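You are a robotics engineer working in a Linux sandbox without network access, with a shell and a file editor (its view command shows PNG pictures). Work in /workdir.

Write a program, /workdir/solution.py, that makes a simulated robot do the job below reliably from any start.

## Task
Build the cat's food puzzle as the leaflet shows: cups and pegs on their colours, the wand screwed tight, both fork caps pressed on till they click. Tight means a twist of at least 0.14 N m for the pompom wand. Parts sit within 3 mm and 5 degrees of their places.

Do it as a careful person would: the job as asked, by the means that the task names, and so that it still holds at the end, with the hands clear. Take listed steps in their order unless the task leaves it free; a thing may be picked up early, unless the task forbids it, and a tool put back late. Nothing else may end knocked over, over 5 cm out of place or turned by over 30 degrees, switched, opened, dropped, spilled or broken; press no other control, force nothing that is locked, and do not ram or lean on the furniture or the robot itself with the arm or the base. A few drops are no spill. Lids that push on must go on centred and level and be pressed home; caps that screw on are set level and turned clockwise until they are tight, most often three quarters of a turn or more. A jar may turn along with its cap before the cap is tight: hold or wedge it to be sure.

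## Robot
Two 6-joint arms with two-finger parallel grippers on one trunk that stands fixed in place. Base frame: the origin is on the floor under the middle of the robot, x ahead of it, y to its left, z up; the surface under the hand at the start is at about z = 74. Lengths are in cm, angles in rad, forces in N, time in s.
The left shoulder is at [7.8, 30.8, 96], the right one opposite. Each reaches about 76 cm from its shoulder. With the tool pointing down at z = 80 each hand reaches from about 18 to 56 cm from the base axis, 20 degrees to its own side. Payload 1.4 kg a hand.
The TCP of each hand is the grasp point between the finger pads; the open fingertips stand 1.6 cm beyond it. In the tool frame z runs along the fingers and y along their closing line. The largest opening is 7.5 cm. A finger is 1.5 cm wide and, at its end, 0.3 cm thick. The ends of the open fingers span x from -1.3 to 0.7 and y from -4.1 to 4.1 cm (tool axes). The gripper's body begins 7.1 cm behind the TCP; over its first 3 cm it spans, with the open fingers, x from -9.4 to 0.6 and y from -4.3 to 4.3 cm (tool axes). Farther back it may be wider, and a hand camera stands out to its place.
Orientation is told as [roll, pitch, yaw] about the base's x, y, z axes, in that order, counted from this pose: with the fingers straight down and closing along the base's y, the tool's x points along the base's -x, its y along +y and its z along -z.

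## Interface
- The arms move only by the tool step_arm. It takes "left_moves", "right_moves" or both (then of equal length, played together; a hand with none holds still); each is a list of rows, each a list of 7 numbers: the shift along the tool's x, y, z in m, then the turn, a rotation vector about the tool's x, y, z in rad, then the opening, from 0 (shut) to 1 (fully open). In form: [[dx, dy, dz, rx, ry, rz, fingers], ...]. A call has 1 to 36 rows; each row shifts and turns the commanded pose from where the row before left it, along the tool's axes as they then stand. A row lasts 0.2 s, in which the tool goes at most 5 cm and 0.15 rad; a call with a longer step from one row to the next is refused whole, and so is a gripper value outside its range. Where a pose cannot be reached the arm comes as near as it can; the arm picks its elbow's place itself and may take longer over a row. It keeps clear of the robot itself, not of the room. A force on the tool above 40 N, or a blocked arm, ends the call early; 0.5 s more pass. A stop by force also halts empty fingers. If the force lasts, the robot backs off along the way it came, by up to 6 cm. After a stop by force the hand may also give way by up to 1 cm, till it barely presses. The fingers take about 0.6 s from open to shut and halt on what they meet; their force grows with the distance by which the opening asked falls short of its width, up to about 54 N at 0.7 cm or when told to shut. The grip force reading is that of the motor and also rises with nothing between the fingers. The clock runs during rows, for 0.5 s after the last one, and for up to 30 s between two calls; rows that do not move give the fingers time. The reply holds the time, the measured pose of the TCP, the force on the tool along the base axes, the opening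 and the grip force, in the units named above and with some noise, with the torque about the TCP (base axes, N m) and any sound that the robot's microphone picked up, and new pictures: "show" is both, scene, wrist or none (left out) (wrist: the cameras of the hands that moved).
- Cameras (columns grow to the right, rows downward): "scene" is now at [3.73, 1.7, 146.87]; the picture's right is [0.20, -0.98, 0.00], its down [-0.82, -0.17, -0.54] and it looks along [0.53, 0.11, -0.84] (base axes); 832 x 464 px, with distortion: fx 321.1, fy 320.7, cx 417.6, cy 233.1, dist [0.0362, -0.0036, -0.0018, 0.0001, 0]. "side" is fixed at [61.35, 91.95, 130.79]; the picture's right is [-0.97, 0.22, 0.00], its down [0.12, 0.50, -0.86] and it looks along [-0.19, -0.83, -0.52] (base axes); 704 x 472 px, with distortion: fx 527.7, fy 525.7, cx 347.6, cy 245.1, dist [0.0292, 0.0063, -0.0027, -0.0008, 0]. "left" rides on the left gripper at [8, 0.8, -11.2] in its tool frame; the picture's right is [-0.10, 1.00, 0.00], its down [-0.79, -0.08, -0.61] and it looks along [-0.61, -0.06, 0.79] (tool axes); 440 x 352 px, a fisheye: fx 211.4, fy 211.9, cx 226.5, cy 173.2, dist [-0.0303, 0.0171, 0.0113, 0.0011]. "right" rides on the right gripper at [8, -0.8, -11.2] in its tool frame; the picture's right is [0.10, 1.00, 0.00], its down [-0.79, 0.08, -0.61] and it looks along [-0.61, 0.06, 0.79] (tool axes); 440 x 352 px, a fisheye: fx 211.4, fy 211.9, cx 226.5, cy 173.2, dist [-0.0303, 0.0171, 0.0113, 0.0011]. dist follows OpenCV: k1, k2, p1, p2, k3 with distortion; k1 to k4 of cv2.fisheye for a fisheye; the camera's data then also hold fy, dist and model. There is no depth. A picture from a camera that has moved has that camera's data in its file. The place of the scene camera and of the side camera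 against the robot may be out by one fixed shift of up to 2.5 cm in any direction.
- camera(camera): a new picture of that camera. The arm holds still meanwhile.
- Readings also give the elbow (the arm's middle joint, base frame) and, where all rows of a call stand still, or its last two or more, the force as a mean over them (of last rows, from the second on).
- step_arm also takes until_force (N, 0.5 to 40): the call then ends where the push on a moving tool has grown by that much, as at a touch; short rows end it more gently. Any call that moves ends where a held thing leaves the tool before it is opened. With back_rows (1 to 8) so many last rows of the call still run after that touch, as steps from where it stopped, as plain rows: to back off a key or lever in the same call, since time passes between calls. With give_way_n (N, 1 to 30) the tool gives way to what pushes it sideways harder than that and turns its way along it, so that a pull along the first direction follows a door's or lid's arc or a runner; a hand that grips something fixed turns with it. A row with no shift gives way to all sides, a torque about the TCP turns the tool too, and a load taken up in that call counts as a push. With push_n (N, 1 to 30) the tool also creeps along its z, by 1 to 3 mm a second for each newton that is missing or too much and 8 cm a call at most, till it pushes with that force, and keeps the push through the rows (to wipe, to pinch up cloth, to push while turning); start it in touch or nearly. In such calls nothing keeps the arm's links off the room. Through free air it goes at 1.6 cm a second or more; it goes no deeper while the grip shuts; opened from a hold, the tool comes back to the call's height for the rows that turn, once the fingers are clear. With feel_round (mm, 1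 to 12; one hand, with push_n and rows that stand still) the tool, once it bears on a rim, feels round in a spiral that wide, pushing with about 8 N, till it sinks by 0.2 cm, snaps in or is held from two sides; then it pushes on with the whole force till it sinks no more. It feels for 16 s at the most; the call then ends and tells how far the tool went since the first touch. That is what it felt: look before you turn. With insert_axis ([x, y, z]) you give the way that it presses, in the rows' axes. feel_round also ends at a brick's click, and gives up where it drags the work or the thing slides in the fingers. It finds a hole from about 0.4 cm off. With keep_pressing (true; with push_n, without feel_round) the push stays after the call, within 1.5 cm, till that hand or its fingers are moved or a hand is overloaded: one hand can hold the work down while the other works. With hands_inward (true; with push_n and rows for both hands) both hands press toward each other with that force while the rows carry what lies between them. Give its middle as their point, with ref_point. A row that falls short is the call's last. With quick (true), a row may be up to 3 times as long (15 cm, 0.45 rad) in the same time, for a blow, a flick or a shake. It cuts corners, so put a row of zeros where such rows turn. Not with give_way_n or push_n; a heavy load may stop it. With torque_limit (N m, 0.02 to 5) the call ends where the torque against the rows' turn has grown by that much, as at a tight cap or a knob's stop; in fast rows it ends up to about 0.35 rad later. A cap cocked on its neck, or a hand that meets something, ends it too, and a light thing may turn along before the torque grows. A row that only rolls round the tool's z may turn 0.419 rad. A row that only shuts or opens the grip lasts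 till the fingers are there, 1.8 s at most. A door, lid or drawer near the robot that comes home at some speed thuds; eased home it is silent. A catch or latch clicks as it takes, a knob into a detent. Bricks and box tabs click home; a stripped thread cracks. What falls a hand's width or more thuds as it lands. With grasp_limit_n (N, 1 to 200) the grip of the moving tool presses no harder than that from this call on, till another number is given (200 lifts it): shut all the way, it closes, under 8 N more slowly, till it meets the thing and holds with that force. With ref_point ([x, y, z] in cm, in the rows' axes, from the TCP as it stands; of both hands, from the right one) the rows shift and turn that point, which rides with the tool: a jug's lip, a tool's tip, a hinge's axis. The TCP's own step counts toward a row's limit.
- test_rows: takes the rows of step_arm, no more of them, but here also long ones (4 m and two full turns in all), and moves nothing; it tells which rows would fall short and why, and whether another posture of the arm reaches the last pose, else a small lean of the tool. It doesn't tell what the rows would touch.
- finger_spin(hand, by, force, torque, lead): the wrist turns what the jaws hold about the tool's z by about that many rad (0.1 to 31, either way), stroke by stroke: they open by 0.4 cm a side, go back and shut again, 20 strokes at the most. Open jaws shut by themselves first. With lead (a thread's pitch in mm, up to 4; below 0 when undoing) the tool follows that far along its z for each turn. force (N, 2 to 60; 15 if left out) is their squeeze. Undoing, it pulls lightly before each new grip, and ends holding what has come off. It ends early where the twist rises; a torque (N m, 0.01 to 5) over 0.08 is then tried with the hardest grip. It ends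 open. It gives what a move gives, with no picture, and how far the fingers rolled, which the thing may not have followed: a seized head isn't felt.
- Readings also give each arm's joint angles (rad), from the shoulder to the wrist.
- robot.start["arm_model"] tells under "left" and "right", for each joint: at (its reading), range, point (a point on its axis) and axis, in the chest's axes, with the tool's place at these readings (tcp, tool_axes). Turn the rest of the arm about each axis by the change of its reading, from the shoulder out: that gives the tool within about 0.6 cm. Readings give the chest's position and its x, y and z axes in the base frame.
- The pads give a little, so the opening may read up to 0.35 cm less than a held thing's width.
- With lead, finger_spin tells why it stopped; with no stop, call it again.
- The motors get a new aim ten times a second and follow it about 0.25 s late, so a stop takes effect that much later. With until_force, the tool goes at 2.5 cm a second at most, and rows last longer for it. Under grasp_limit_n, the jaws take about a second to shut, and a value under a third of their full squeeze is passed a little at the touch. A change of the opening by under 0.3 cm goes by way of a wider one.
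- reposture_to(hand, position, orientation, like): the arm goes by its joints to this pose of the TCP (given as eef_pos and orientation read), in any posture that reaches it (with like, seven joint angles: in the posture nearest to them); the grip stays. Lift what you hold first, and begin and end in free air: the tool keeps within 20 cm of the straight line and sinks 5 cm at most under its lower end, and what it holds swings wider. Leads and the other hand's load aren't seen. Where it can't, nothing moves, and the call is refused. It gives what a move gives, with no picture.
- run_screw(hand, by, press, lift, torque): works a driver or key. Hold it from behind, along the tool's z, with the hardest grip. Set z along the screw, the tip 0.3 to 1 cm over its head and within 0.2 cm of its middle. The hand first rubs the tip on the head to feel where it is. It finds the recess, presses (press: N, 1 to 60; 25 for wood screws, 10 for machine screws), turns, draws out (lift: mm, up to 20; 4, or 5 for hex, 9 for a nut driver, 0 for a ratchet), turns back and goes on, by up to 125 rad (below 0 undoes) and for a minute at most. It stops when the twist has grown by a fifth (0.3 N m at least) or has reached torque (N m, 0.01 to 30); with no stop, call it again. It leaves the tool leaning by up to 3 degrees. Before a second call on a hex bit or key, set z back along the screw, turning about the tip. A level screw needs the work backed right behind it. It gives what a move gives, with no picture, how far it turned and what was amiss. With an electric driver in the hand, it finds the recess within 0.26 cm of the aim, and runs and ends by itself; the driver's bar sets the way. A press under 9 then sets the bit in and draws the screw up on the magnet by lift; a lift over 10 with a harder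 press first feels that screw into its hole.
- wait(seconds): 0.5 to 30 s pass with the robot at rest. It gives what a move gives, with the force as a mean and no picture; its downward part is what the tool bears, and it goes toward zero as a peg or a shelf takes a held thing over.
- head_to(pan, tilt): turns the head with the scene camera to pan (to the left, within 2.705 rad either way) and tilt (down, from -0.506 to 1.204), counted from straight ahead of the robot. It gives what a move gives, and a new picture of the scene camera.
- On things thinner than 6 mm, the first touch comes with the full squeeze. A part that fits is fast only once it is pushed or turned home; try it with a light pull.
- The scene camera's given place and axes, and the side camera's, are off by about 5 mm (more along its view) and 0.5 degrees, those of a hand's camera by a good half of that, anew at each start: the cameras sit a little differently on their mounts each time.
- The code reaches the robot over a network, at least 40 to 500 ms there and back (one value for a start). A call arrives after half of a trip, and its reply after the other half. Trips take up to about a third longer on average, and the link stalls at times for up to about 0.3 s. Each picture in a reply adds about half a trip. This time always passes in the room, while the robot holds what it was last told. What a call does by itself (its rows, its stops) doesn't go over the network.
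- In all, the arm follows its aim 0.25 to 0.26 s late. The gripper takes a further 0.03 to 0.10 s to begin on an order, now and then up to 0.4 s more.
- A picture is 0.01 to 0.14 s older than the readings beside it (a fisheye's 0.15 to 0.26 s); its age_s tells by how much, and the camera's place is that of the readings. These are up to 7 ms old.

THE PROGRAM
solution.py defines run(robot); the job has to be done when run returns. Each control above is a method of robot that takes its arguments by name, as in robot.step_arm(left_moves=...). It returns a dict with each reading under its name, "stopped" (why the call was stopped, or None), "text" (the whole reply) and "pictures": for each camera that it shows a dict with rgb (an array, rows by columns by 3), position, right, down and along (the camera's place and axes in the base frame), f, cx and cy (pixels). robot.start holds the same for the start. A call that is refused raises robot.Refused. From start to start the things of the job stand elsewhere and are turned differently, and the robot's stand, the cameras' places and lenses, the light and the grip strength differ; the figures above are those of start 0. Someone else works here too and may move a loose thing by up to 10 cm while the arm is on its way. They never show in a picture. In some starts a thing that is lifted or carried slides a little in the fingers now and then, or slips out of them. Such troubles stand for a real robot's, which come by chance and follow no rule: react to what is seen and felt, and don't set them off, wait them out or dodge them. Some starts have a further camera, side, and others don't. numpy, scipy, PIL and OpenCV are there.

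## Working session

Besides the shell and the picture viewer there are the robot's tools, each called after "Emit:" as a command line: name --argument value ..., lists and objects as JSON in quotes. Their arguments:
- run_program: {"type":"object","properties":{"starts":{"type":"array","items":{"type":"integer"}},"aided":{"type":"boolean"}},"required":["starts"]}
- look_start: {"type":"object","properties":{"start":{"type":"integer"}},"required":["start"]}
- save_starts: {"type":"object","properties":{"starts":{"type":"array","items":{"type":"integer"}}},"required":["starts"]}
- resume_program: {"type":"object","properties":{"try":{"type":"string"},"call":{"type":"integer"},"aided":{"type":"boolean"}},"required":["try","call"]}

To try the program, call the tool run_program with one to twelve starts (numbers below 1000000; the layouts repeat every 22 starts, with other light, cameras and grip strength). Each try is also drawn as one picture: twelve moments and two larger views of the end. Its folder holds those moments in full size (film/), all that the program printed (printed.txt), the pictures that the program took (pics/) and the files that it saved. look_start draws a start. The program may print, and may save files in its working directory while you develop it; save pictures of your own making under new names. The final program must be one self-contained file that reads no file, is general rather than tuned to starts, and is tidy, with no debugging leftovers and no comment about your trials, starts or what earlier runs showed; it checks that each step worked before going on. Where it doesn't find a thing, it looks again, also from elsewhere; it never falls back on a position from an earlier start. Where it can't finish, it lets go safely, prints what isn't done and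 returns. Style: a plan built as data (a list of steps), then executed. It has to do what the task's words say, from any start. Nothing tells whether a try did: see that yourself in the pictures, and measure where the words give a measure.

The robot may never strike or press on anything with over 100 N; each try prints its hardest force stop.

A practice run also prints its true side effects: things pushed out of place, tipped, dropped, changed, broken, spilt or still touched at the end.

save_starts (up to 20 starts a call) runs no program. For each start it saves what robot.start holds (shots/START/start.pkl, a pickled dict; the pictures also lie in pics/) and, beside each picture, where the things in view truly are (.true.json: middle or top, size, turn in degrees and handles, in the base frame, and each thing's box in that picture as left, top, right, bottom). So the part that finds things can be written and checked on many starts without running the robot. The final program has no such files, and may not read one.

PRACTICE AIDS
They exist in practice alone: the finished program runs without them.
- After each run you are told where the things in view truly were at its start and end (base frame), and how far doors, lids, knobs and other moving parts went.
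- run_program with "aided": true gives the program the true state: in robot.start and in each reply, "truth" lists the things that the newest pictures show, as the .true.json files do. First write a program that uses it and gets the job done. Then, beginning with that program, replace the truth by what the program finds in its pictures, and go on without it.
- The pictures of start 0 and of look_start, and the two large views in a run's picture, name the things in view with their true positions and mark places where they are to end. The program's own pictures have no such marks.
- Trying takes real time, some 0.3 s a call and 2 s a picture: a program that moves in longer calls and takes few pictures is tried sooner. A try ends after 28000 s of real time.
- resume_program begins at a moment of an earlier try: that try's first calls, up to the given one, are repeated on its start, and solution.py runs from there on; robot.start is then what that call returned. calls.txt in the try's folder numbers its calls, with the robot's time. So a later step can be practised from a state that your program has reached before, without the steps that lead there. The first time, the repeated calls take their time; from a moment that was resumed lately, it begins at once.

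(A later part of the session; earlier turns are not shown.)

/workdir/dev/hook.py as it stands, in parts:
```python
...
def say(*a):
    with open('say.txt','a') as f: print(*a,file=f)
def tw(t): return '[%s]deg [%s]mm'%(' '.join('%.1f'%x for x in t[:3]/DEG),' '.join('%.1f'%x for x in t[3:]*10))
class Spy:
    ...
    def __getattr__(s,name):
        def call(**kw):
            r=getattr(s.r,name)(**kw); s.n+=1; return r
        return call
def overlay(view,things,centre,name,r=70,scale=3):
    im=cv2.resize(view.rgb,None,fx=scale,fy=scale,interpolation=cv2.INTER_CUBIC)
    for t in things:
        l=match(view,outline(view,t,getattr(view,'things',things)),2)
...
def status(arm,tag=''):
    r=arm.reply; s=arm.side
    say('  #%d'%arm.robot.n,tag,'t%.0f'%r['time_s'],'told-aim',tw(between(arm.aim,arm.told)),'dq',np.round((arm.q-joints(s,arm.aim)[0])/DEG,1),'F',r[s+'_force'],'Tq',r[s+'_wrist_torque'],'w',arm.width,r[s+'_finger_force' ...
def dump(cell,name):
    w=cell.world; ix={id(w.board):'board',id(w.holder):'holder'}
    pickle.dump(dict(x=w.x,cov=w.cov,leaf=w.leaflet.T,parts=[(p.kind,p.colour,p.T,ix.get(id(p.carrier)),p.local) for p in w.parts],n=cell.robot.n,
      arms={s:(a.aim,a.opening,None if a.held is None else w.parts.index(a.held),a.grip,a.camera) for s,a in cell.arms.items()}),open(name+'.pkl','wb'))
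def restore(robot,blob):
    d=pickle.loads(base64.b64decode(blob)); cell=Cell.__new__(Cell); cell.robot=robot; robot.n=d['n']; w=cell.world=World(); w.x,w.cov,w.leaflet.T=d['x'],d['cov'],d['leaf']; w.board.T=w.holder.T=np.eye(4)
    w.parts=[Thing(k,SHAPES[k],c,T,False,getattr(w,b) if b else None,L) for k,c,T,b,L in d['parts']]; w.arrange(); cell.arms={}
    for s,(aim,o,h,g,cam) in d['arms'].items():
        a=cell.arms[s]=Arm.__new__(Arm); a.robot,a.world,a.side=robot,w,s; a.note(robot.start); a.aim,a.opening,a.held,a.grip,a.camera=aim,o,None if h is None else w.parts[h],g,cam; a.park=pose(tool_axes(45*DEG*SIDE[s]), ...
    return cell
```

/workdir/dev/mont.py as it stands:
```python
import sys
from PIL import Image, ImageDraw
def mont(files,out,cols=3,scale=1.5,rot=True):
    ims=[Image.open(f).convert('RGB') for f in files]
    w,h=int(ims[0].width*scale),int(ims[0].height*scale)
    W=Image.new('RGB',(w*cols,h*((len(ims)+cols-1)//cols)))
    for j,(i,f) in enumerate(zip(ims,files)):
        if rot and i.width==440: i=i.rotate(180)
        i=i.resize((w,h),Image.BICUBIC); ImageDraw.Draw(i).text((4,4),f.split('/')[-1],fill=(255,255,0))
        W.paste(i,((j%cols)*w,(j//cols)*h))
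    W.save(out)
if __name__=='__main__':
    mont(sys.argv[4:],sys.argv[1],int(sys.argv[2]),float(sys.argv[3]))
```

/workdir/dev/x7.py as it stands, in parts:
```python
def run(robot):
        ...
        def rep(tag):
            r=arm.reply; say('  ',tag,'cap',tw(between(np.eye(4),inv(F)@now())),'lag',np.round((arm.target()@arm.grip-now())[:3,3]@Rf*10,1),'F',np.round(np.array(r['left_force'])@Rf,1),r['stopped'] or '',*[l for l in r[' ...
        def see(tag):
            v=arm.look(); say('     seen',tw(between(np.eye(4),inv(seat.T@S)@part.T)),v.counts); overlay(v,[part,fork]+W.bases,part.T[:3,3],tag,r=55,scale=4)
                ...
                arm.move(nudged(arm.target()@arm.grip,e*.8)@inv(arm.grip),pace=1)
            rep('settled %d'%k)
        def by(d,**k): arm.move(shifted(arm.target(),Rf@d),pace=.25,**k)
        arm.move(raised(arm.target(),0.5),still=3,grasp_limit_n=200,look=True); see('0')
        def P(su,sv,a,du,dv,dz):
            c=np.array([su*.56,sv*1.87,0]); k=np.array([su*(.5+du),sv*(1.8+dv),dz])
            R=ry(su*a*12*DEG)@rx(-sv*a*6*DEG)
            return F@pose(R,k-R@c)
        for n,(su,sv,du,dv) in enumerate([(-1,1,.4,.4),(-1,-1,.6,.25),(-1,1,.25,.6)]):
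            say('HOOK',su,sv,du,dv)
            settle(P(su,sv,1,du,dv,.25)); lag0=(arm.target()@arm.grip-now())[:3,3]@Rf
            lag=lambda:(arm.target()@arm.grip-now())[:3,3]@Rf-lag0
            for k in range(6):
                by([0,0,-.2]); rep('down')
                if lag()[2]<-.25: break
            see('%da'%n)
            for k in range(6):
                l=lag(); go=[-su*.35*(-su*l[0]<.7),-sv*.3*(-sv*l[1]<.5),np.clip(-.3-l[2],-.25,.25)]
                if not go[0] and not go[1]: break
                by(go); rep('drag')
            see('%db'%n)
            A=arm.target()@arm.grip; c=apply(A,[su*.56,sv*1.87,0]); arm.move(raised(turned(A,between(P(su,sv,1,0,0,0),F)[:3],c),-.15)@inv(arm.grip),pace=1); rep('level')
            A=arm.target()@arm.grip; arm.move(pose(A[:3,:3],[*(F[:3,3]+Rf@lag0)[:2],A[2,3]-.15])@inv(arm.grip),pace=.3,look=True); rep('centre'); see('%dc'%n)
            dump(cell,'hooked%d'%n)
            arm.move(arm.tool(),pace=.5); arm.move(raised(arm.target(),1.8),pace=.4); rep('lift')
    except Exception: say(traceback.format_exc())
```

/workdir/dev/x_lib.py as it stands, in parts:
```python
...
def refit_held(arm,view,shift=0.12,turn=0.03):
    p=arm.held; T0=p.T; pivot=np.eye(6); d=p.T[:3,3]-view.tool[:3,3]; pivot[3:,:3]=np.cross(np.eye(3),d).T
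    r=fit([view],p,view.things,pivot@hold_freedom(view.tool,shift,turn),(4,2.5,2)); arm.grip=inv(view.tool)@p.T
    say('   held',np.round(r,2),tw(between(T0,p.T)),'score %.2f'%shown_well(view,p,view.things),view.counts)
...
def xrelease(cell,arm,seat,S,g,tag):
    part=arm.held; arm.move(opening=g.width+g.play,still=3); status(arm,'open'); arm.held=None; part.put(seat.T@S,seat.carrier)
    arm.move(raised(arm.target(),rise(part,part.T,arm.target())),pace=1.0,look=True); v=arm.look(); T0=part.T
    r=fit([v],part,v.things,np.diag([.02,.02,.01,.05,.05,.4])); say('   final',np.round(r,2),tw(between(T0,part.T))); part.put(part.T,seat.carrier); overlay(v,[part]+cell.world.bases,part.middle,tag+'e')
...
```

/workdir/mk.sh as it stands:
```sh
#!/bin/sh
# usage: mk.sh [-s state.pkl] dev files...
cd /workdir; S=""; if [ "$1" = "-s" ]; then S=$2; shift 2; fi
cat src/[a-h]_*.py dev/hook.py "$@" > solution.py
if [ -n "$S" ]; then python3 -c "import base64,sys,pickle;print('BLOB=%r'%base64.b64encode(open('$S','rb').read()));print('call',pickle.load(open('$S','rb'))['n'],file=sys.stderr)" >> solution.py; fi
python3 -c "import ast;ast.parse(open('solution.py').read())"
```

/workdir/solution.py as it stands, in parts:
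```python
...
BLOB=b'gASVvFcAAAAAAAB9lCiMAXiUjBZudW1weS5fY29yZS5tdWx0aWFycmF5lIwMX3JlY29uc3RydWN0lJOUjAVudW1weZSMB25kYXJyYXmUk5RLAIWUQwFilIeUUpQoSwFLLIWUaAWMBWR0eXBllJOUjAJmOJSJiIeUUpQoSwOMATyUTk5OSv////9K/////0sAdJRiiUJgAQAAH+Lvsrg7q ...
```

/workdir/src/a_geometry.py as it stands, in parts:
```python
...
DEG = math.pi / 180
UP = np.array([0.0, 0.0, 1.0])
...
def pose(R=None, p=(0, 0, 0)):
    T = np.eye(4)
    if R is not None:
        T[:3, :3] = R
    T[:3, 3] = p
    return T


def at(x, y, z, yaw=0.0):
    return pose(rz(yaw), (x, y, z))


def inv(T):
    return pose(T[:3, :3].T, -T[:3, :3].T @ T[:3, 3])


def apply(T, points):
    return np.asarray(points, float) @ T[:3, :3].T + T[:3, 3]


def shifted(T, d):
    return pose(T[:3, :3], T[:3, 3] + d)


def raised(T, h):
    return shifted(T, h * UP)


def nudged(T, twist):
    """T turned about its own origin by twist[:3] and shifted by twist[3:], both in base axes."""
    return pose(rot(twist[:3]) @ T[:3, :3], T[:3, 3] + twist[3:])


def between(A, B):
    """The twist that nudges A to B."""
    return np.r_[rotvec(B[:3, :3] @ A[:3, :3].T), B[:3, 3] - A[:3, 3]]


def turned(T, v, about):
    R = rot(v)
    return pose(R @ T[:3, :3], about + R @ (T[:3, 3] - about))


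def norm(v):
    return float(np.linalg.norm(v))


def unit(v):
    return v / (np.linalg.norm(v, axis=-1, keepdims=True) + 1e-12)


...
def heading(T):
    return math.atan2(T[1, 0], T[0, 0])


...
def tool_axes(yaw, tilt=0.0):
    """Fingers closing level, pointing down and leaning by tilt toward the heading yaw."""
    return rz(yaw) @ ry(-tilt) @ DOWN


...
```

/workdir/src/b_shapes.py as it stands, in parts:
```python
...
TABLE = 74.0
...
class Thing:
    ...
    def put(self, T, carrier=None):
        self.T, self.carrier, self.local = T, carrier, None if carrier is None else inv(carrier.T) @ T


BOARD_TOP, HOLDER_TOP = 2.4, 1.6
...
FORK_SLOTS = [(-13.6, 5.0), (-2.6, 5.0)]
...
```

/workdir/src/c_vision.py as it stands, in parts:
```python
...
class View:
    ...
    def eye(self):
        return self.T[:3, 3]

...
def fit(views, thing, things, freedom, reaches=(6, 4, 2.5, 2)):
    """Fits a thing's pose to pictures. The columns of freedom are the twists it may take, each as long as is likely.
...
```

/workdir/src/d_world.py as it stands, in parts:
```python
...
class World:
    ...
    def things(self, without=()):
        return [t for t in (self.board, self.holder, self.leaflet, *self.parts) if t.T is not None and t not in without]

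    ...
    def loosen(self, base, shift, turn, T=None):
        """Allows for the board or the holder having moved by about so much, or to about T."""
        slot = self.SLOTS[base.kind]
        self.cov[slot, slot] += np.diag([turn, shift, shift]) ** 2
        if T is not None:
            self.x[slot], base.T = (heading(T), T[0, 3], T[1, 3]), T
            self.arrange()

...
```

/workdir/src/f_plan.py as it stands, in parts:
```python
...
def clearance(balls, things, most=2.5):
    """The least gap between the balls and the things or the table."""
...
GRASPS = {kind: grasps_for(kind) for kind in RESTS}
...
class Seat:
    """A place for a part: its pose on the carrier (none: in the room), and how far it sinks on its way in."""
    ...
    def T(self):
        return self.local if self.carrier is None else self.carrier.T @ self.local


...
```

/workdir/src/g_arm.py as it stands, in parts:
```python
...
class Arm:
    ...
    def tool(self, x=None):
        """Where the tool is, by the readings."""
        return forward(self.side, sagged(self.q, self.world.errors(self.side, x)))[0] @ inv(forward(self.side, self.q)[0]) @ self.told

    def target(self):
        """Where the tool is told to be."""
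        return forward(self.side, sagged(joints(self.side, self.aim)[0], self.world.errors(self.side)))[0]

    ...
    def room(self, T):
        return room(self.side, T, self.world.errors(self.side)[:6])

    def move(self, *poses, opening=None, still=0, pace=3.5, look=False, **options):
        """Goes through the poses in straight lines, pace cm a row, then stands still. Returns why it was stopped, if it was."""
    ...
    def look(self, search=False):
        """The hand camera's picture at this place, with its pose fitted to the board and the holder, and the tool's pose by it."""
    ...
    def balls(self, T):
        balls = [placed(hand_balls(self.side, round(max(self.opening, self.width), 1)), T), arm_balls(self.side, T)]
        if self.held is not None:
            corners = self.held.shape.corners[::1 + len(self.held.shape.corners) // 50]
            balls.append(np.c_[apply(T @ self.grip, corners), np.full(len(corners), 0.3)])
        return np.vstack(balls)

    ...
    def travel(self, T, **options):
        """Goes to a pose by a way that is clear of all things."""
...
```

```bash
cd /workdir && cat runs/020_start9/say.txt | cut -c1-260; python3 dev/mont.py v/m.png 5 0.8 runs/020_start9/o_*.jpg
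```

```text
  #223 open t636 told-aim [-0.2 0.1 -0.1]deg [-0.5 2.2 1.8]mm dq [-0.2 -0.6  0.6 -0.  -0.2 -0.3] F [0.0, -1.3, 0.8] Tq [-0.04, 0.0, -0.01] w 5.62 0.0 
   final [ 0.53 35.  ] [0.2 0.1 -0.1]deg [0.2 0.0 0.6]mm
  #229 press t645 told-aim [0.1 -0.3 -0.3]deg [0.2 4.1 1.2]mm dq [-0.3 -1.3  2.2 -1.2  0.2 -0.6] F [1.7, -1.4, 1.2] Tq [0.01, 0.05, 0.03] w 0.0 40.9 
    tip [0.1 0.2 -0.2]deg [-0.4 0.7 -1.0]mm
  #230 press t646 told-aim [-0.0 -0.5 -0.1]deg [1.5 2.9 3.5]mm dq [-0.3 -1.   1.3 -0.7  0.2 -0.5] F [-1.6, 0.5, 0.1] Tq [-0.01, -0.05, -0.01] w 0.0 41.1 
    tip [-0.0 0.0 0.0]deg [2.6 -0.6 -1.2]mm
  #231 press t648 told-aim [-0.2 -0.8 -0.2]deg [2.5 2.6 5.0]mm dq [-0.3 -1.   0.9 -0.6  0.2 -0.6] F [-0.8, 0.1, 3.6] Tq [0.03, 0.01, 0.01] w 0.0 40.1 
    tip [-0.2 -0.3 -0.1]deg [1.9 -0.9 -2.2]mm
  #232 press t649 told-aim [-0.2 -0.9 -0.2]deg [2.4 2.6 7.1]mm dq [-0.3 -1.3  0.9 -0.5  0.2 -0.6] F [1.1, -0.9, 7.4] Tq [0.05, -0.02, 0.01] w 0.0 41.7 
    tip [-0.2 -0.4 -0.1]deg [1.8 -0.9 -2.6]mm
  #233 press t651 told-aim [-0.4 -1.1 -0.3]deg [2.2 2.3 9.0]mm dq [-0.3 -1.9  1.5 -0.9  0.2 -0.6] F [0.3, -0.8, 9.5] Tq [0.03, 0.01, 0.0] w 0.0 41.1 
    tip [-0.5 -0.5 -0.2]deg [1.6 -1.2 -3.2]mm
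  #234 press t652 told-aim [-0.4 -1.1 -0.3]deg [2.2 2.4 10.9]mm dq [-0.3 -2.   1.4 -0.7  0.2 -0.6] F [0.8, -0.7, 13.0] Tq [0.05, 0.05, -0.02] w 0.0 40.6 
    tip [-0.5 -0.6 -0.2]deg [1.6 -1.1 -3.8]mm
  #235 press t654 told-aim [-0.5 -1.2 -0.3]deg [2.4 2.3 13.0]mm dq [-0.3 -2.1  1.2 -0.4  0.2 -0.6] F [-0.2, -0.6, 15.3] Tq [0.06, 0.06, -0.02] w 0.0 40.8 
    tip [-0.5 -0.7 -0.2]deg [1.8 -1.2 -4.2]mm
  #236 press t655 told-aim [-0.6 -1.4 -0.2]deg [3.1 1.8 14.9]mm dq [-0.3 -2.1  0.7 -0.1  0.2 -0.6] F [-2.0, 1.9, 14.5] Tq [0.02, 0.04, 0.04] w 0.0 41.4 
    tip [-0.7 -0.9 -0.1]deg [2.4 -1.7 -4.8]mm
  #237 press t657 told-aim [-1.0 -2.2 -0.3]deg [6.0 -0.3 16.9]mm dq [-0.3 -2.3  0.8 -0.9  0.2 -0.6] F [0.1, 0.7, 19.1] Tq [0.06, 0.03, 0.01] w 0.0 40.7 
    tip [-1.1 -1.7 -0.2]deg [3.3 -2.0 -5.3]mm
  #238 press t658 told-aim [-1.2 -2.6 -0.3]deg [7.5 -0.7 18.7]mm dq [-0.3 -2.6  0.8 -1.2  0.3 -0.6] F [-0.4, 0.5, 20.8] Tq [0.07, 0.06, 0.02] w 0.0 41.2 
    tip [-1.3 -2.0 -0.2]deg [4.7 -2.5 -6.0]mm
  #239 press t660 told-aim [-1.3 -3.0 -0.2]deg [8.2 -0.9 20.9]mm dq [-0.3 -3.   1.1 -1.5  0.5 -0.6] F [-1.1, 1.1, 22.4] Tq [0.04, 0.06, 0.0] w 0.0 40.8 
    tip [-1.4 -2.4 -0.1]deg [5.4 -2.7 -6.3]mm
  #240 press t661 told-aim [-1.4 -3.1 -0.2]deg [8.9 -1.1 22.5]mm dq [-0.3 -2.8  0.6 -1.1  0.6 -0.6] F [-1.9, 2.6, 23.5] Tq [0.02, 0.03, 0.03] w 0.0 41.1 
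    tip [-1.5 -2.5 -0.1]deg [6.1 -2.9 -7.2]mm
  #241 press t662 told-aim [-1.5 -3.4 -0.2]deg [10.3 -2.7 23.6]mm dq [-0.2 -2.7  0.  -1.1  0.6 -0.5] F [-1.0, 2.2, 26.5] Tq [0.06, 0.01, -0.06] w 0.0 41.2 
    tip [-1.6 -2.8 -0.1]deg [5.5 -2.0 -8.6]mm
  #242 press t664 told-aim [-1.7 -3.7 -0.1]deg [11.6 -3.2 25.3]mm dq [-0.2 -2.8 -0.  -1.1  0.6 -0.4] F [-2.5, 1.9, 27.7] Tq [0.06, 0.02, 0.03] w 0.0 40.9 
    tip [-1.8 -3.1 0.0]deg [6.7 -0.4 -9.4]mm
    seen [-1.8 -3.1 0.0]deg [6.7 -0.4 -9.4]mm
   final [ 0.71 42.  ] [0.2 0.6 0.1]deg [0.8 -0.2 -9.3]mm
7.529688946473939
  #250 at t680 told-aim [-0.3 -0.6 0.2]deg [1.6 2.7 3.5]mm dq [-0.5 -0.8  0.8 -0.6 -0.1 -0.2] F [1.1, -1.0, -0.1] Tq [0.01, 0.03, 0.02] w 3.57 0.0 
  #251 shut t682 told-aim [-0.2 -0.4 -0.4]deg [0.5 2.4 3.4]mm dq [-0.3 -0.8  0.8 -0.4 -0.2 -0.8] F [-2.1, 0.8, 3.1] Tq [-0.09, -0.12, -0.01] w 1.77 52.7 
  #252 drag t683 told-aim [-0.2 -4.2 0.1]deg [18.9 2.3 2.9]mm dq [-0.7 -0.4  0.  -3.7  1.  -0.8] F [2.7, 3.1, -0.3] Tq [-0.39, 0.09, 0.02] w 1.71 52.8 
  #253 drag t685 told-aim [0.2 -8.7 0.2]deg [38.5 2.2 2.9]mm dq [-0.7 -0.1 -0.2 -7.9  3.  -1.2] F [11.6, 3.4, -0.2] Tq [-0.3, 0.08, 0.01] w 1.75 53.9 
  #254 drag t687 told-aim [-0.0 -10.5 2.5]deg [45.8 0.3 3.1]mm dq [-0.9  0.  -0.3 -9.5  4.   0.8] F [12.4, 3.0, -1.0] Tq [-0.54, 0.04, 0.34] w 1.76 52.7 
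  #255 drag t688 told-aim [-0.5 -11.4 5.0]deg [49.2 -1.2 3.8]mm dq [ -0.9  -0.1  -0.2 -10.3   4.8   3.1] F [13.4, 2.6, -0.7] Tq [-0.21, 0.05, 0.62] w 1.75 52.8 
  #256 turn t690 told-aim [0.6 -10.9 2.4]deg [48.1 0.6 3.6]mm dq [-0.8  0.2 -0.8 -9.1  5.1  0.4] F [11.2, 3.3, -0.2] Tq [-0.25, -0.16, 0.31] w 1.75 53.1 
  #257 turn t692 told-aim [1.0 -11.1 -0.0]deg [47.9 2.8 3.6]mm dq [-0.8 -0.1 -0.4 -9.4  5.2 -2. ] F [12.6, 4.7, 0.6] Tq [-0.15, -0.29, -0.06] w 1.75 52.9 
  #258 turn t694 told-aim [1.9 -11.0 -2.3]deg [47.2 4.1 3.7]mm dq [-0.7 -0.1 -0.5 -9.   5.6 -4.2] F [11.3, 5.4, -1.0] Tq [-0.08, -0.16, -0.42] w 1.75 53.0 
by hand [42.75  2.97 74.02] -179.25682492904383
seen [42.42  2.85 74.  ] 179.81697034499464 [(351, 360), (36, 41)]
```

View /workdir/v/m.png

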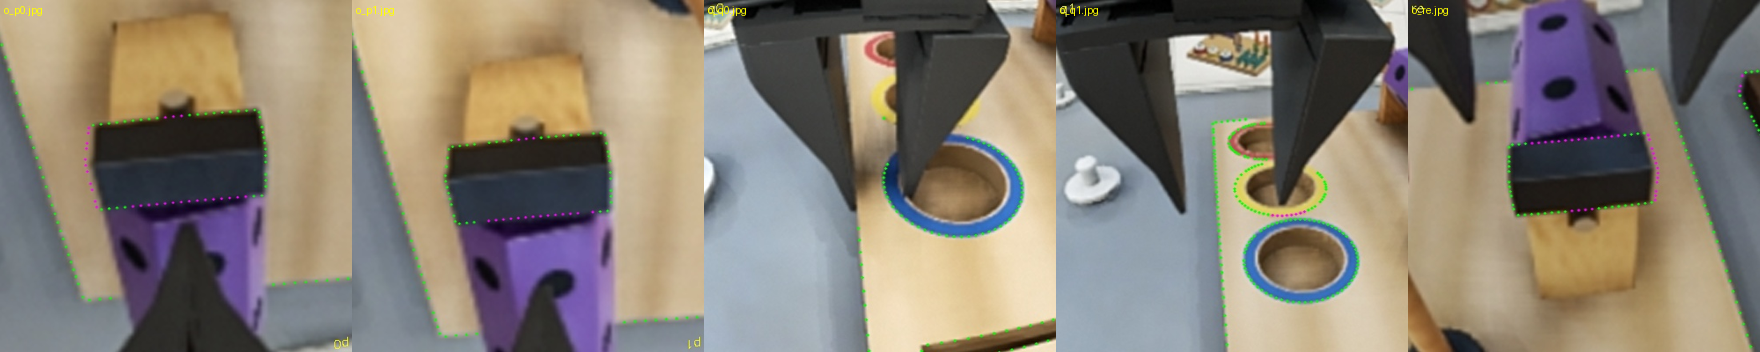

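```bash
cd /workdir
cat > dev/x9.py <<'EOF'
def run(robot):
    cell=restore(Spy(robot),BLOB); W=cell.world; B=BOARD_TOP
    try:
        arm=cell.arms['left']; part=[p for p in W.parts if p.kind=='cap'][-1]
        def settle(P,tol=.07):
            arm.move(P,pace=1)
            for k in range(4):
                e=between(arm.tool(),P)
                if norm(e[3:5])<tol and abs(e[5])<.15: break
                arm.move(nudged(arm.target(),e*.8),pace=1)
        C=part.T; S=min([np.eye(4),at(0,0,0,math.pi)],key=lambda S:norm(between(W.board.T@S,part.T)[:3]))
        R=tool_axes(heading(C)+(0 if C[0,0]>0 else math.pi),15*DEG); top=apply(C,[0,0,1.4]); P=pose(R,top-R@[0.2,0,1.6]); P=shifted(P,-0.15*unit(R[:,2]*[1,1,0]))
        settle(raised(P,.3)); tip=lambda T:apply(T,[.4,0,1.6])
        for k in range(16):
            d=np.clip((tip(P)-tip(arm.tool()))*1.5,-.4,.4); d[2]=-.3
            arm.move(shifted(arm.target(),d),pace=.2,still=2); status(arm,'press'); say('    tip',(tip(arm.tool())-tip(P))*10)
            if arm.reply['left_force'][2]>33 or arm.reply['stopped']: break
        say(arm.reply['text'])
        arm.move(raised(P,3),pace=.7,look=True); v=arm.look(); T0=part.T
        r=fit([v],part,v.things,np.diag([.03,.03,.02,.15,.15,.4])); say('   final',np.round(r,2),tw(between(np.eye(4),inv(W.board.T@at(*FORK_SLOTS[1],B-1.2+7.4)@S)@part.T))); part.put(part.T,W.board); overlay(v,[part]+W.bases,part.middle,'p1',r=55,scale=4)
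        dump(cell,'capped')
        G=W.board.T@pose(tool_axes(math.pi,10*DEG),(-0.2,-9.6,B+.65)); say(arm.room(G))
        arm.travel(raised(G,3),opening=3.6,look=True); arm.look(); settle(raised(G,1.5)); arm.move(raised(arm.target(),-1.5),pace=.5); arm.move(opening=0,still=1); status(arm,'shut')
        K=inv(arm.tool())@W.board.T; B0=W.board.T
        goal=turned(shifted(B0,[-9,4,0]),UP*33*DEG,B0[:3,3]+[-9,4,0])
        for k in range(14):
            e=between(arm.tool()@K,goal); 
            if norm(e[3:5])<.5 and abs(e[2])<2*DEG: break
            step=e*[0,0,1,1,1,0]; step*=min(1,2.5/max(norm(step[3:]),20*abs(step[2])))
            arm.move(nudged(arm.target()@K,step)@inv(K),pace=.7); status(arm,'drag'); say('    board',tw(between(B0,arm.tool()@K)))
        arm.move(arm.tool(),pace=.7); arm.move(opening=3.6,still=2); T=arm.tool()@K; say('by hand',T[:3,3],heading(T)/DEG)
        W.loosen(W.board,1,.1,at(*T[:2,3],TABLE,heading(T))); arm.move(raised(arm.target(),5),look=True); v=arm.look(search=True); say('seen',W.board.T[:3,3],heading(W.board.T)/DEG,v.counts); overlay(v,W.bases,arm.tool()[:3,3],'q1',r=100,scale=2)
    except Exception: say(traceback.format_exc())
EOF
./mk.sh -s runs/020_start9/capped.pkl dev/x_lib.py dev/x9.py
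```

```text
call 244
```

Emit:
resume_program --try "020_start9" --call 244

```text
start 9: the program ran to its end; ended at 723 s after 33 calls; force stops 0; side effects: none; picture: runs/021_start9/film.png
truly, at the start (base frame, cm): puzzle board middle [47.0, 5.7, 75.6], turned 170.0 degrees; treat cup middle [21.9, 22.3, 75.5], turned -97.0 degrees; cup lid middle [53.5, 24.8, 75.5], turned 125.0 degrees; treat cup middle [22.2, 36.0, 75.5], turned -3.0 degrees; cup lid middle [51.1, 40.5, 75.5], turned 34.0 degrees; treat cup middle [43.4, 31.3, 75.5], turned 55.0 degrees; cup lid middle [74.1, 36.0, 75.5], turned -109.0 degrees; wavy fence middle [44.0, -12.9, 76.6], turned -99.0 degrees; wavy fence middle [43.3, -16.8, 76.6], turned -99.0 degrees; wavy fence middle [42.7, -20.8, 76.6], turned -99.0 degrees; tall peg middle [56.4, -17.2, 77.9], turned -99.0 degrees; tall peg middle [52.4, -14.2, 77.9], turned -99.0 degrees; tall peg middle [50.9, -23.3, 77.9], turned -99.0 degrees; short peg middle [32.6, -28.3, 74.8], turned -103.0 degrees; short peg middle [59.9, -43.0, 76.2], turned -89.0 degrees; drum fork middle [41.9, -25.7, 78.1], turned -99.0 degrees
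truly, at the end (base frame, cm): puzzle board middle [38.4, 9.5, 75.6], turned -155.0 degrees; treat cup middle [21.9, 22.3, 75.5], turned -97.0 degrees; cup lid middle [53.3, 25.5, 75.5], turned 117.0 degrees; treat cup middle [22.2, 36.0, 75.5], turned -3.0 degrees; cup lid middle [51.1, 40.5, 75.5], turned 34.0 degrees; treat cup middle [43.4, 31.3, 75.5], turned 55.0 degrees; cup lid middle [74.1, 36.0, 75.5], turned -109.0 degrees; wavy fence middle [44.0, -12.9, 76.6], turned -99.0 degrees; wavy fence middle [43.3, -16.8, 76.6], turned -99.0 degrees; wavy fence middle [42.7, -20.8, 76.6], turned -99.0 degrees; tall peg middle [56.4, -17.2, 77.9], turned -99.0 degrees; tall peg middle [52.4, -14.2, 77.9], turned -99.0 degrees; tall peg middle [50.9, -23.3, 77.9], turned -99.0 degrees; short peg middle [32.6, -28.3, 74.8], turned -103.0 degrees; short peg middle [59.9, -43.0, 76.2], turned -89.0 degrees; drum fork middle [42.9, 6.0, 78.9], turned 25.0 degrees
```

```bash
cd /workdir && cat runs/021_start9/say.txt | sed 's/dq \[[^]]*\]//' | cut -c1-220
```

```text
  #247 press t672 told-aim [-0.2 -0.4 -0.1]deg [0.3 1.9 4.3]mm  F [0.5, -0.5, 3.5] Tq [0.01, 0.0, -0.01] w 0.02 40.8 
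    tip [ 0.19 -0.6   2.43]
  #248 press t674 told-aim [-0.4 -0.6 -0.1]deg [0.4 1.7 6.3]mm  F [1.7, -0.6, 7.9] Tq [0.01, 0.02, 0.0] w 0.02 41.0 
    tip [ 0.03 -0.02  1.47]
  #249 press t675 told-aim [-0.4 -0.6 -0.2]deg [0.7 1.4 8.9]mm  F [0.0, -0.3, 8.9] Tq [0.02, 0.05, -0.05] w 0.02 41.3 
    tip [ 0.22 -0.32  0.96]
  #250 press t677 told-aim [-0.4 -1.0 -0.1]deg [1.9 1.0 11.1]mm  F [0.0, 0.4, 12.6] Tq [-0.01, 0.05, 0.02] w 0.02 40.9 
    tip [ 1.22 -0.27  0.21]
  #251 press t678 told-aim [-0.7 -1.3 -0.2]deg [3.1 1.0 13.4]mm  F [-0.6, 1.2, 14.5] Tq [0.03, 0.02, 0.01] w 0.02 40.8 
    tip [ 0.7  -0.01 -0.43]
  #252 press t680 told-aim [-0.8 -1.6 -0.2]deg [3.7 0.7 15.6]mm  F [-1.7, 0.5, 19.5] Tq [0.03, 0.06, 0.0] w 0.02 41.5 
    tip [ 0.24 -0.32 -1.28]
  #253 press t681 told-aim [-0.9 -1.8 -0.2]deg [3.8 0.2 18.1]mm  F [-1.6, 2.2, 21.7] Tq [0.02, 0.06, 0.02] w 0.02 40.6 
    tip [-0.02 -0.44 -1.75]
  #254 press t682 told-aim [-0.9 -2.1 -0.2]deg [4.5 -0.2 20.5]mm  F [-2.4, 2.8, 22.6] Tq [0.01, 0.07, 0.0] w 0.02 41.1 
    tip [ 0.78 -0.15 -2.32]
  #255 press t684 told-aim [-0.9 -2.2 -0.2]deg [5.1 0.1 22.2]mm  F [-2.3, 1.6, 25.4] Tq [0.06, 0.05, 0.02] w 0.02 40.6 
    tip [ 0.32  0.37 -3.68]
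  #256 press t685 told-aim [-0.9 -2.7 -0.2]deg [6.7 0.1 23.4]mm  F [-2.6, 3.0, 26.6] Tq [0.03, 0.05, 0.0] w 0.02 40.9 
    tip [ 1.47 -0.29 -5.43]
  #257 press t687 told-aim [-1.0 -4.0 -0.1]deg [12.1 -0.7 24.4]mm  F [-1.0, 3.2, 26.9] Tq [0.08, 0.04, -0.01] w 0.02 40.9 
    tip [ 4.95 -0.95 -7.31]
  #258 press t688 told-aim [-1.2 -4.8 -0.1]deg [16.3 -1.9 24.8]mm  F [-2.2, 3.5, 28.1] Tq [0.06, -0.02, -0.01] w 0.02 41.2 
    tip [ 5.23 -0.9  -9.85]
  #259 press t690 told-aim [-1.5 -5.9 -0.1]deg [20.0 -3.2 27.2]mm  F [-1.3, 3.2, 30.5] Tq [0.05, 0.03, 0.04] w 0.02 41.4 
    tip [  5.08  -1.05 -10.35]
  #260 press t691 told-aim [-1.7 -6.8 -0.1]deg [23.8 -4.3 29.7]mm  F [-2.2, 2.6, 33.8] Tq [0.06, -0.03, -0.02] w 0.02 41.3 
    tip [  5.01  -0.81 -10.81]
time_s: 691.4
left_eef_pos: [48.67, 0.57, 83.78]
left_orientation: [-0.037, -0.359, -0.164]
left_force: [-2.2, 2.6, 33.8]
left_mean force: [-1.88, 3.51, 33.29]
left_wrist_torque: [0.06, -0.03, -0.02]
left_grip_width: 0.02
left_finger_force: 41.3
left_joint angles: [0.607, 0.902, 0.0, 1.089, 0.808, 1.688, 0.417]
left_elbow: [24.77, 17.04, 112.57]
right_eef_pos: [24.3, -50.78, 99.33]
right_orientation: [0.019, -0.079, -0.726]
right_force: [-0.6, 0.1, -0.2]
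right_mean force: [0.04, 0.2, 0.12]
right_wrist_torque: [0.03, -0.01, -0.03]
right_grip_width: 2.64
right_finger_force: 0.0
right_joint angles: [-0.846, 0.115, 0.0, 1.639, 1.311, 1.543, -0.119]
right_elbow: [9.1, -33.81, 122.34]
left joints allow a turn about the tool's z of: [2.618, -1.571]
chest position: [-0.05, -0.01, 96.0]
chest axes: [[1.0, 0.0, 0.0006], [0.0, 1.0, -0.0001], [-0.0006, 0.0001, 1.0]]
head pan, tilt: [0.15, 0.949]
   final [ 0.67 43.  ] [0.2 0.8 0.2]deg [2.0 -0.2 -9.5]mm
7.528270875302965
  #267 shut t706 told-aim [-0.0 -0.0 -0.4]deg [-0.6 2.3 3.3]mm  F [-2.7, 0.8, 3.4] Tq [-0.07, -0.14, -0.03] w 1.73 53.6 
  #268 drag t708 told-aim [-1.2 -6.8 -5.2]deg [28.3 -3.1 2.9]mm  F [9.2, -3.1, -0.2] Tq [0.46, 0.07, -0.82] w 1.76 53.1 
    board [-1.8 -6.4 2.4]deg [4.3 2.2 0.9]mm
  #269 drag t710 told-aim [-1.8 -10.0 -4.2]deg [41.7 -7.4 3.1]mm  F [8.9, -1.9, -0.1] Tq [0.03, -0.27, -0.72] w 1.85 52.8 
    board [-3.3 -9.3 10.5]deg [-1.9 4.7 4.3]mm
  #270 drag t712 told-aim [-1.5 -10.6 -3.3]deg [44.9 -7.3 3.5]mm  F [12.2, -1.5, 0.0] Tq [0.27, -0.15, -0.68] w 1.83 52.6 
    board [-3.7 -9.8 17.3]deg [-20.2 13.5 6.4]mm
  #271 drag t713 told-aim [-2.0 -11.0 -1.8]deg [46.4 -8.6 4.3]mm  F [10.9, -1.9, 0.5] Tq [0.22, -0.06, -0.42] w 1.83 52.5 
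    board [-4.8 -10.0 24.0]deg [-39.8 20.9 9.9]mm
  #272 drag t715 told-aim [-2.1 -11.6 -0.5]deg [49.1 -9.0 5.1]mm  F [12.2, -2.9, 0.3] Tq [0.29, -0.02, -0.21] w 1.81 52.9 
    board [-5.5 -10.3 29.5]deg [-58.1 29.7 12.9]mm
  #273 drag t716 told-aim [-2.1 -12.5 0.7]deg [53.2 -10.8 5.7]mm  F [13.1, -3.1, -4.2] Tq [0.21, -0.05, -0.15] w 1.8 53.2 
    board [-6.1 -11.1 33.1]deg [-75.9 36.1 15.3]mm
  #274 drag t718 told-aim [-2.5 -12.7 2.3]deg [54.3 -11.7 6.2]mm  F [11.8, -2.4, -5.3] Tq [0.2, -0.14, 0.07] w 1.8 53.1 
    board [-6.6 -11.3 34.5]deg [-86.5 39.9 16.9]mm
by hand [37.76  8.43 75.84] -157.034166205241
seen [37.86  8.32 74.  ] -157.13510992112788 [(364, 402), (48, 55)]
```

```bash
cd /workdir; ls runs/021_start9/film runs/021_start9/pics runs/020_start9/pics; python3 - <<'EOF'
import cv2,numpy as np
ims=[cv2.imread(f) for f in ('runs/019_start9/o_1c.jpg','runs/019_start9/o_2c.jpg','runs/020_start9/o_p0.jpg','runs/020_start9/o_p1.jpg','runs/021_start9/o_p1.jpg')]
cv2.imwrite('v/a.png',np.hstack([i[60:400,40:400] for i in ims]))
EOF
```

```text
runs/020_start9/pics:
271_left.json
271_left.png
274_left.json
274_left.png
275_left.json
275_left.png
294_left.json
294_left.png
295_left.json
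295_left.png
296_left.json
296_left.png
302_left.json
302_left.png
313_left.json
313_left.png

runs/021_start9/film:
00_631s.png
01_631s.png
02_665s.png
03_665s.png
04_665s.png
05_665s.png
06_701s.png
07_701s.png
08_701s.png
09_701s.png
10_723s.png
11_723s.png

runs/021_start9/pics:
297_left.json
297_left.png
314_left.json
314_left.png
315_left.json
315_left.png
331_left.json
331_left.png
```

View /workdir/v/a.png

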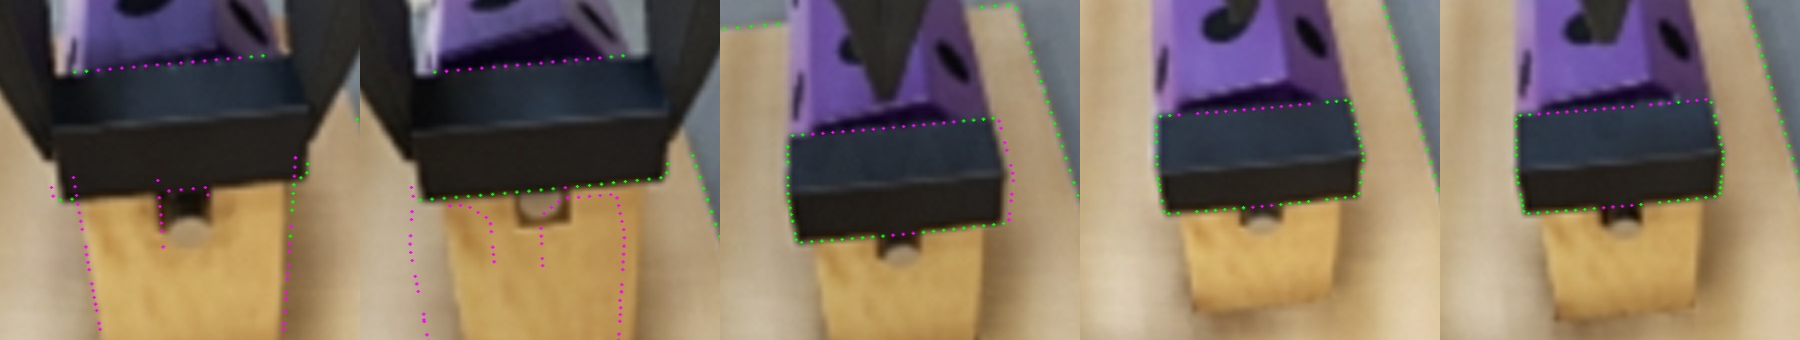

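```bash
cd /workdir && python3 - <<'EOF'
import re
s=open('dev/hook.py').read()
s=s.replace("r=getattr(s.r,name)(**kw); s.n+=1; return r","""r=getattr(s.r,name)(**kw); s.n+=1
            odd=[l for l in r.get('text','').split('\\n') if l and not any(k in l for k in ('time_s','_eef_pos','_orientation','_force:','mean force','_wrist_torque','_grip_width','_joint angles','_elbow','joints allow','chest ','head pan'))]
            if odd: say('   ~%d'%s.n,*odd,[k for k in r if not k.startswith(('left','right','chest','head','time_s','text','stopped','pictures'))] or '')
            return r""")
s=s.replace(""",*[l for l in r['text'].split('\\n') if not l.startswith(('left','right','time_s','chest','head','stopped','right joints','left joints'))])""",")")
open('dev/hook.py','w').write(s)
EOF
cat > dev/x9.py <<'EOF'
def run(robot):
    cell=restore(Spy(robot),BLOB); W=cell.world; B=BOARD_TOP
    try:
        arm=cell.arms['left']; part=arm.held; seat=Seat(at(*FORK_SLOTS[1],B-1.2+7.4),W.board,1.2); g=GRASPS['cap'][0]
        S=min([np.eye(4),at(0,0,0,math.pi)],key=lambda S:norm(between(seat.T@S,part.T)[:3])); F=seat.T@S
        now=lambda:arm.tool()@arm.grip; P=now()
        for k in range(10):
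            d=np.clip((P-now())[:3,3]*1.0,-.3,.3); d[2]=-.25
            arm.move(shifted(arm.target(),d),pace=.2,still=2); status(arm,'press'); say('    cap',tw(between(F,now())))
            if arm.reply['left_force'][2]>28 or arm.reply['stopped']: break
        arm.move(look=True); v=arm.look(); refit_held(arm,v); say('seen',tw(between(F,part.T))); overlay(v,[part]+W.bases,part.middle,'p0',r=55,scale=4)
        arm.move(arm.tool(),pace=.5); seat.local=at(*FORK_SLOTS[1],B-1.2+6.5); xrelease(cell,arm,seat,S,g,'r'); say('final',tw(between(F,part.T)))
    except Exception: say(traceback.format_exc())
EOF
./mk.sh -s runs/019_start9/hooked1.pkl dev/x_lib.py dev/x9.py
```

```text
call 221
```

Emit:
resume_program --try "019_start9" --call 221

```text
start 9: the program ran to its end; ended at 654 s after 13 calls; force stops 0; side effects: none; picture: runs/022_start9/film.png
truly, at the start (base frame, cm): puzzle board middle [47.0, 5.7, 75.6], turned 170.0 degrees; treat cup middle [21.9, 22.3, 75.5], turned -97.0 degrees; cup lid middle [53.5, 24.8, 75.5], turned 125.0 degrees; treat cup middle [22.2, 36.0, 75.5], turned -3.0 degrees; cup lid middle [51.1, 40.5, 75.5], turned 34.0 degrees; treat cup middle [43.4, 31.3, 75.5], turned 55.0 degrees; cup lid middle [74.1, 36.0, 75.5], turned -109.0 degrees; wavy fence middle [44.0, -12.9, 76.6], turned -99.0 degrees; wavy fence middle [43.3, -16.8, 76.6], turned -99.0 degrees; wavy fence middle [42.7, -20.8, 76.6], turned -99.0 degrees; tall peg middle [56.4, -17.2, 77.9], turned -99.0 degrees; tall peg middle [52.4, -14.2, 77.9], turned -99.0 degrees; tall peg middle [50.9, -23.3, 77.9], turned -99.0 degrees; short peg middle [32.6, -28.3, 74.8], turned -103.0 degrees; short peg middle [59.9, -43.0, 76.2],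 turned -89.0 degrees; drum fork middle [41.9, -25.7, 78.1], turned -99.0 degrees
truly, at the end (base frame, cm): puzzle board middle [47.0, 5.7, 75.6], turned 170.0 degrees; treat cup middle [21.9, 22.3, 75.5], turned -97.0 degrees; cup lid middle [53.5, 24.8, 75.5], turned 125.0 degrees; treat cup middle [22.2, 36.0, 75.5], turned -3.0 degrees; cup lid middle [51.1, 40.5, 75.5], turned 34.0 degrees; treat cup middle [43.4, 31.3, 75.5], turned 55.0 degrees; cup lid middle [74.1, 36.0, 75.5], turned -109.0 degrees; wavy fence middle [44.0, -12.9, 76.6], turned -99.0 degrees; wavy fence middle [43.3, -16.8, 76.6], turned -99.0 degrees; wavy fence middle [42.7, -20.8, 76.6], turned -99.0 degrees; tall peg middle [56.4, -17.2, 77.9], turned -99.0 degrees; tall peg middle [52.4, -14.2, 77.9], turned -99.0 degrees; tall peg middle [50.9, -23.3, 77.9], turned -99.0 degrees; short peg middle [32.6, -28.3, 74.8], turned -103.0 degrees; short peg middle [59.9, -43.0, 76.2], turned -89.0 degrees; drum fork middle [48.8, 0.3, 78.9], turned -10.0 degrees
```

```bash
cd /workdir && cat runs/022_start9/say.txt | sed 's/dq \[[^]]*\]//' | cut -c1-220
```

```text
  #222 press t636 told-aim [-0.5 -0.7 -0.4]deg [2.2 2.6 10.7]mm  F [-0.4, 0.3, 12.0] Tq [0.03, 0.08, -0.04] w 4.15 51.4 
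    cap [-0.4 -0.8 -0.2]deg [2.0 -0.2 -7.4]mm
  #223 press t637 told-aim [-0.5 -0.8 -0.4]deg [2.0 2.5 12.9]mm  F [-1.3, -0.3, 15.4] Tq [-0.05, 0.11, -0.05] w 4.15 51.2 
    cap [-0.4 -0.9 -0.2]deg [2.0 -0.3 -7.7]mm
  #224 press t638 told-aim [-0.5 -0.8 -0.5]deg [1.5 2.2 14.8]mm  F [-2.5, 1.5, 16.8] Tq [-0.01, 0.14, 0.02] w 4.15 51.9 
    cap [-0.4 -0.9 -0.3]deg [1.7 -0.5 -8.3]mm
  #225 press t640 told-aim [-0.5 -0.8 -0.4]deg [1.3 2.7 16.7]mm  F [-1.5, 1.0, 20.8] Tq [0.01, 0.19, -0.03] w 4.15 51.6 
    cap [-0.4 -0.9 -0.2]deg [2.1 0.3 -9.0]mm
  #226 press t641 told-aim [-0.5 -0.8 -0.4]deg [1.1 3.1 18.7]mm  F [-4.3, 2.3, 21.0] Tq [0.02, 0.18, -0.04] w 4.15 51.6 
    cap [-0.4 -0.9 -0.2]deg [2.0 0.2 -9.5]mm
  #227 press t642 told-aim [-0.5 -0.7 -0.4]deg [1.1 3.1 20.7]mm  F [-3.4, 2.8, 23.8] Tq [0.0, 0.24, 0.0] w 4.15 51.5 
    cap [-0.4 -0.8 -0.2]deg [2.2 -0.2 -10.0]mm
  #228 press t644 told-aim [-0.4 -1.0 -0.4]deg [1.6 2.8 22.0]mm  F [-2.2, 3.7, 25.4] Tq [0.04, 0.25, -0.05] w 4.15 51.3 
    cap [-0.3 -1.1 -0.2]deg [2.8 -0.6 -11.1]mm
  #229 press t645 told-aim [-0.4 -1.2 -0.4]deg [2.6 3.5 22.9]mm  F [-3.3, 2.7, 26.6] Tq [0.0, 0.23, -0.01] w 4.15 51.1 
    cap [-0.3 -1.3 -0.2]deg [3.2 0.5 -12.7]mm
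  #230 press t647 told-aim [-0.4 -1.3 -0.4]deg [3.3 3.8 23.0]mm  F [-3.4, 3.0, 28.6] Tq [0.07, 0.25, -0.02] w 4.15 51.1 
    cap [-0.3 -1.4 -0.2]deg [2.9 -0.0 -15.1]mm
   held [ 0.58 18.  ] [0.0 -0.0 -0.1]deg [0.0 -0.0 -0.0]mm score 0.53 [(12, 243), (4, 145)]
seen [-0.2 -1.4 -0.3]deg [3.1 -0.1 -15.2]mm
  #233 open t652 told-aim [-0.5 -0.4 0.1]deg [1.2 0.9 9.8]mm  F [0.5, 0.3, 0.1] Tq [-0.02, 0.04, 0.01] w 5.62 0.1 
   final [ 0.25 17.  ] [0.4 0.0 0.1]deg [0.1 -0.4 0.2]mm
final [0.4 0.0 0.0]deg [0.2 -0.5 -8.8]mm
```

```bash
cd /workdir && python3 - <<'EOF'
s=open('dev/x7.py').read()
s=s.replace("[(-1,1,.4,.4),(-1,-1,.6,.25),(-1,1,.25,.6)]","[(-1,-1,.4,.4)]")
s=s.replace("""            arm.move(arm.tool(),pace=.5); arm.move(raised(arm.target(),1.8),pace=.4); rep('lift')
""","""            for k in range(8):
                d=np.clip((F-now())[:3,3]@Rf*.7,-.3,.3); d[2]=-.3; by(d,still=2); rep('press')
                if arm.reply['left_force'][2]>19: break
            see('p'); arm.move(raised(arm.target(),1.2),pace=.4,still=2); rep('ease'); see('q'); seat.local=at(*FORK_SLOTS[1],B-1.2+6.7); xrelease(cell,arm,seat,S,g,'r'); dump(cell,'capped')
            T0=arm.target()
            for a,t,h,b in ((0,0,1,4),(-40,0,0,2),(-70,-10,0,0)):
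                T=shifted(turned(T0,UP*a*DEG,part.middle),[-b*.9,b*.2,h])
                if arm.room(T)>0.3 and clearance(arm.balls(T),W.things())>.3: arm.move(T,look=True); v=arm.look(); overlay(v,[part,fork]+W.bases,part.T[:3,3],'v%d'%a,r=55,scale=4)
""")
open('dev/x7.py','w').write(s)
EOF
./mk.sh -s runs/013_start9/hover3.pkl dev/x_lib.py dev/x7.py
```

```text
call 182
```

Emit:
resume_program --try "013_start9" --call 182

```text
start 9: the program ran to its end; ended at 630 s after 32 calls; force stops 0; side effects: none; picture: runs/023_start9/film.png
truly, at the start (base frame, cm): puzzle board middle [47.0, 5.7, 75.6], turned 170.0 degrees; treat cup middle [21.9, 22.3, 75.5], turned -97.0 degrees; cup lid middle [53.5, 24.8, 75.5], turned 125.0 degrees; treat cup middle [22.2, 36.0, 75.5], turned -3.0 degrees; cup lid middle [51.1, 40.5, 75.5], turned 34.0 degrees; treat cup middle [43.4, 31.3, 75.5], turned 55.0 degrees; cup lid middle [74.1, 36.0, 75.5], turned -109.0 degrees; wavy fence middle [44.0, -12.9, 76.6], turned -99.0 degrees; wavy fence middle [43.3, -16.8, 76.6], turned -99.0 degrees; wavy fence middle [42.7, -20.8, 76.6], turned -99.0 degrees; tall peg middle [56.4, -17.2, 77.9], turned -99.0 degrees; tall peg middle [52.4, -14.2, 77.9], turned -99.0 degrees; tall peg middle [50.9, -23.3, 77.9], turned -99.0 degrees; short peg middle [32.6, -28.3, 74.8], turned -103.0 degrees; short peg middle [59.9, -43.0, 76.2], turned -89.0 degrees; drum fork middle [41.9, -25.7, 78.1], turned -99.0 degrees
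truly, at the end (base frame, cm): puzzle board middle [47.0, 5.7, 75.6], turned 170.0 degrees; treat cup middle [21.9, 22.3, 75.5], turned -97.0 degrees; cup lid middle [53.5, 24.8, 75.5], turned 125.0 degrees; treat cup middle [22.2, 36.0, 75.5], turned -3.0 degrees; cup lid middle [51.1, 40.5, 75.5], turned 34.0 degrees; treat cup middle [43.4, 31.3, 75.5], turned 55.0 degrees; cup lid middle [74.1, 36.0, 75.5], turned -109.0 degrees; wavy fence middle [44.0, -12.9, 76.6], turned -99.0 degrees; wavy fence middle [43.3, -16.8, 76.6], turned -99.0 degrees; wavy fence middle [42.7, -20.8, 76.6], turned -99.0 degrees; tall peg middle [56.4, -17.2, 77.9], turned -99.0 degrees; tall peg middle [52.4, -14.2, 77.9], turned -99.0 degrees; tall peg middle [50.9, -23.3, 77.9], turned -99.0 degrees; short peg middle [32.6, -28.3, 74.8], turned -103.0 degrees; short peg middle [59.9, -43.0, 76.2], turned -89.0 degrees; drum fork middle [48.8, 0.3, 78.9], turned -10.0 degrees
```

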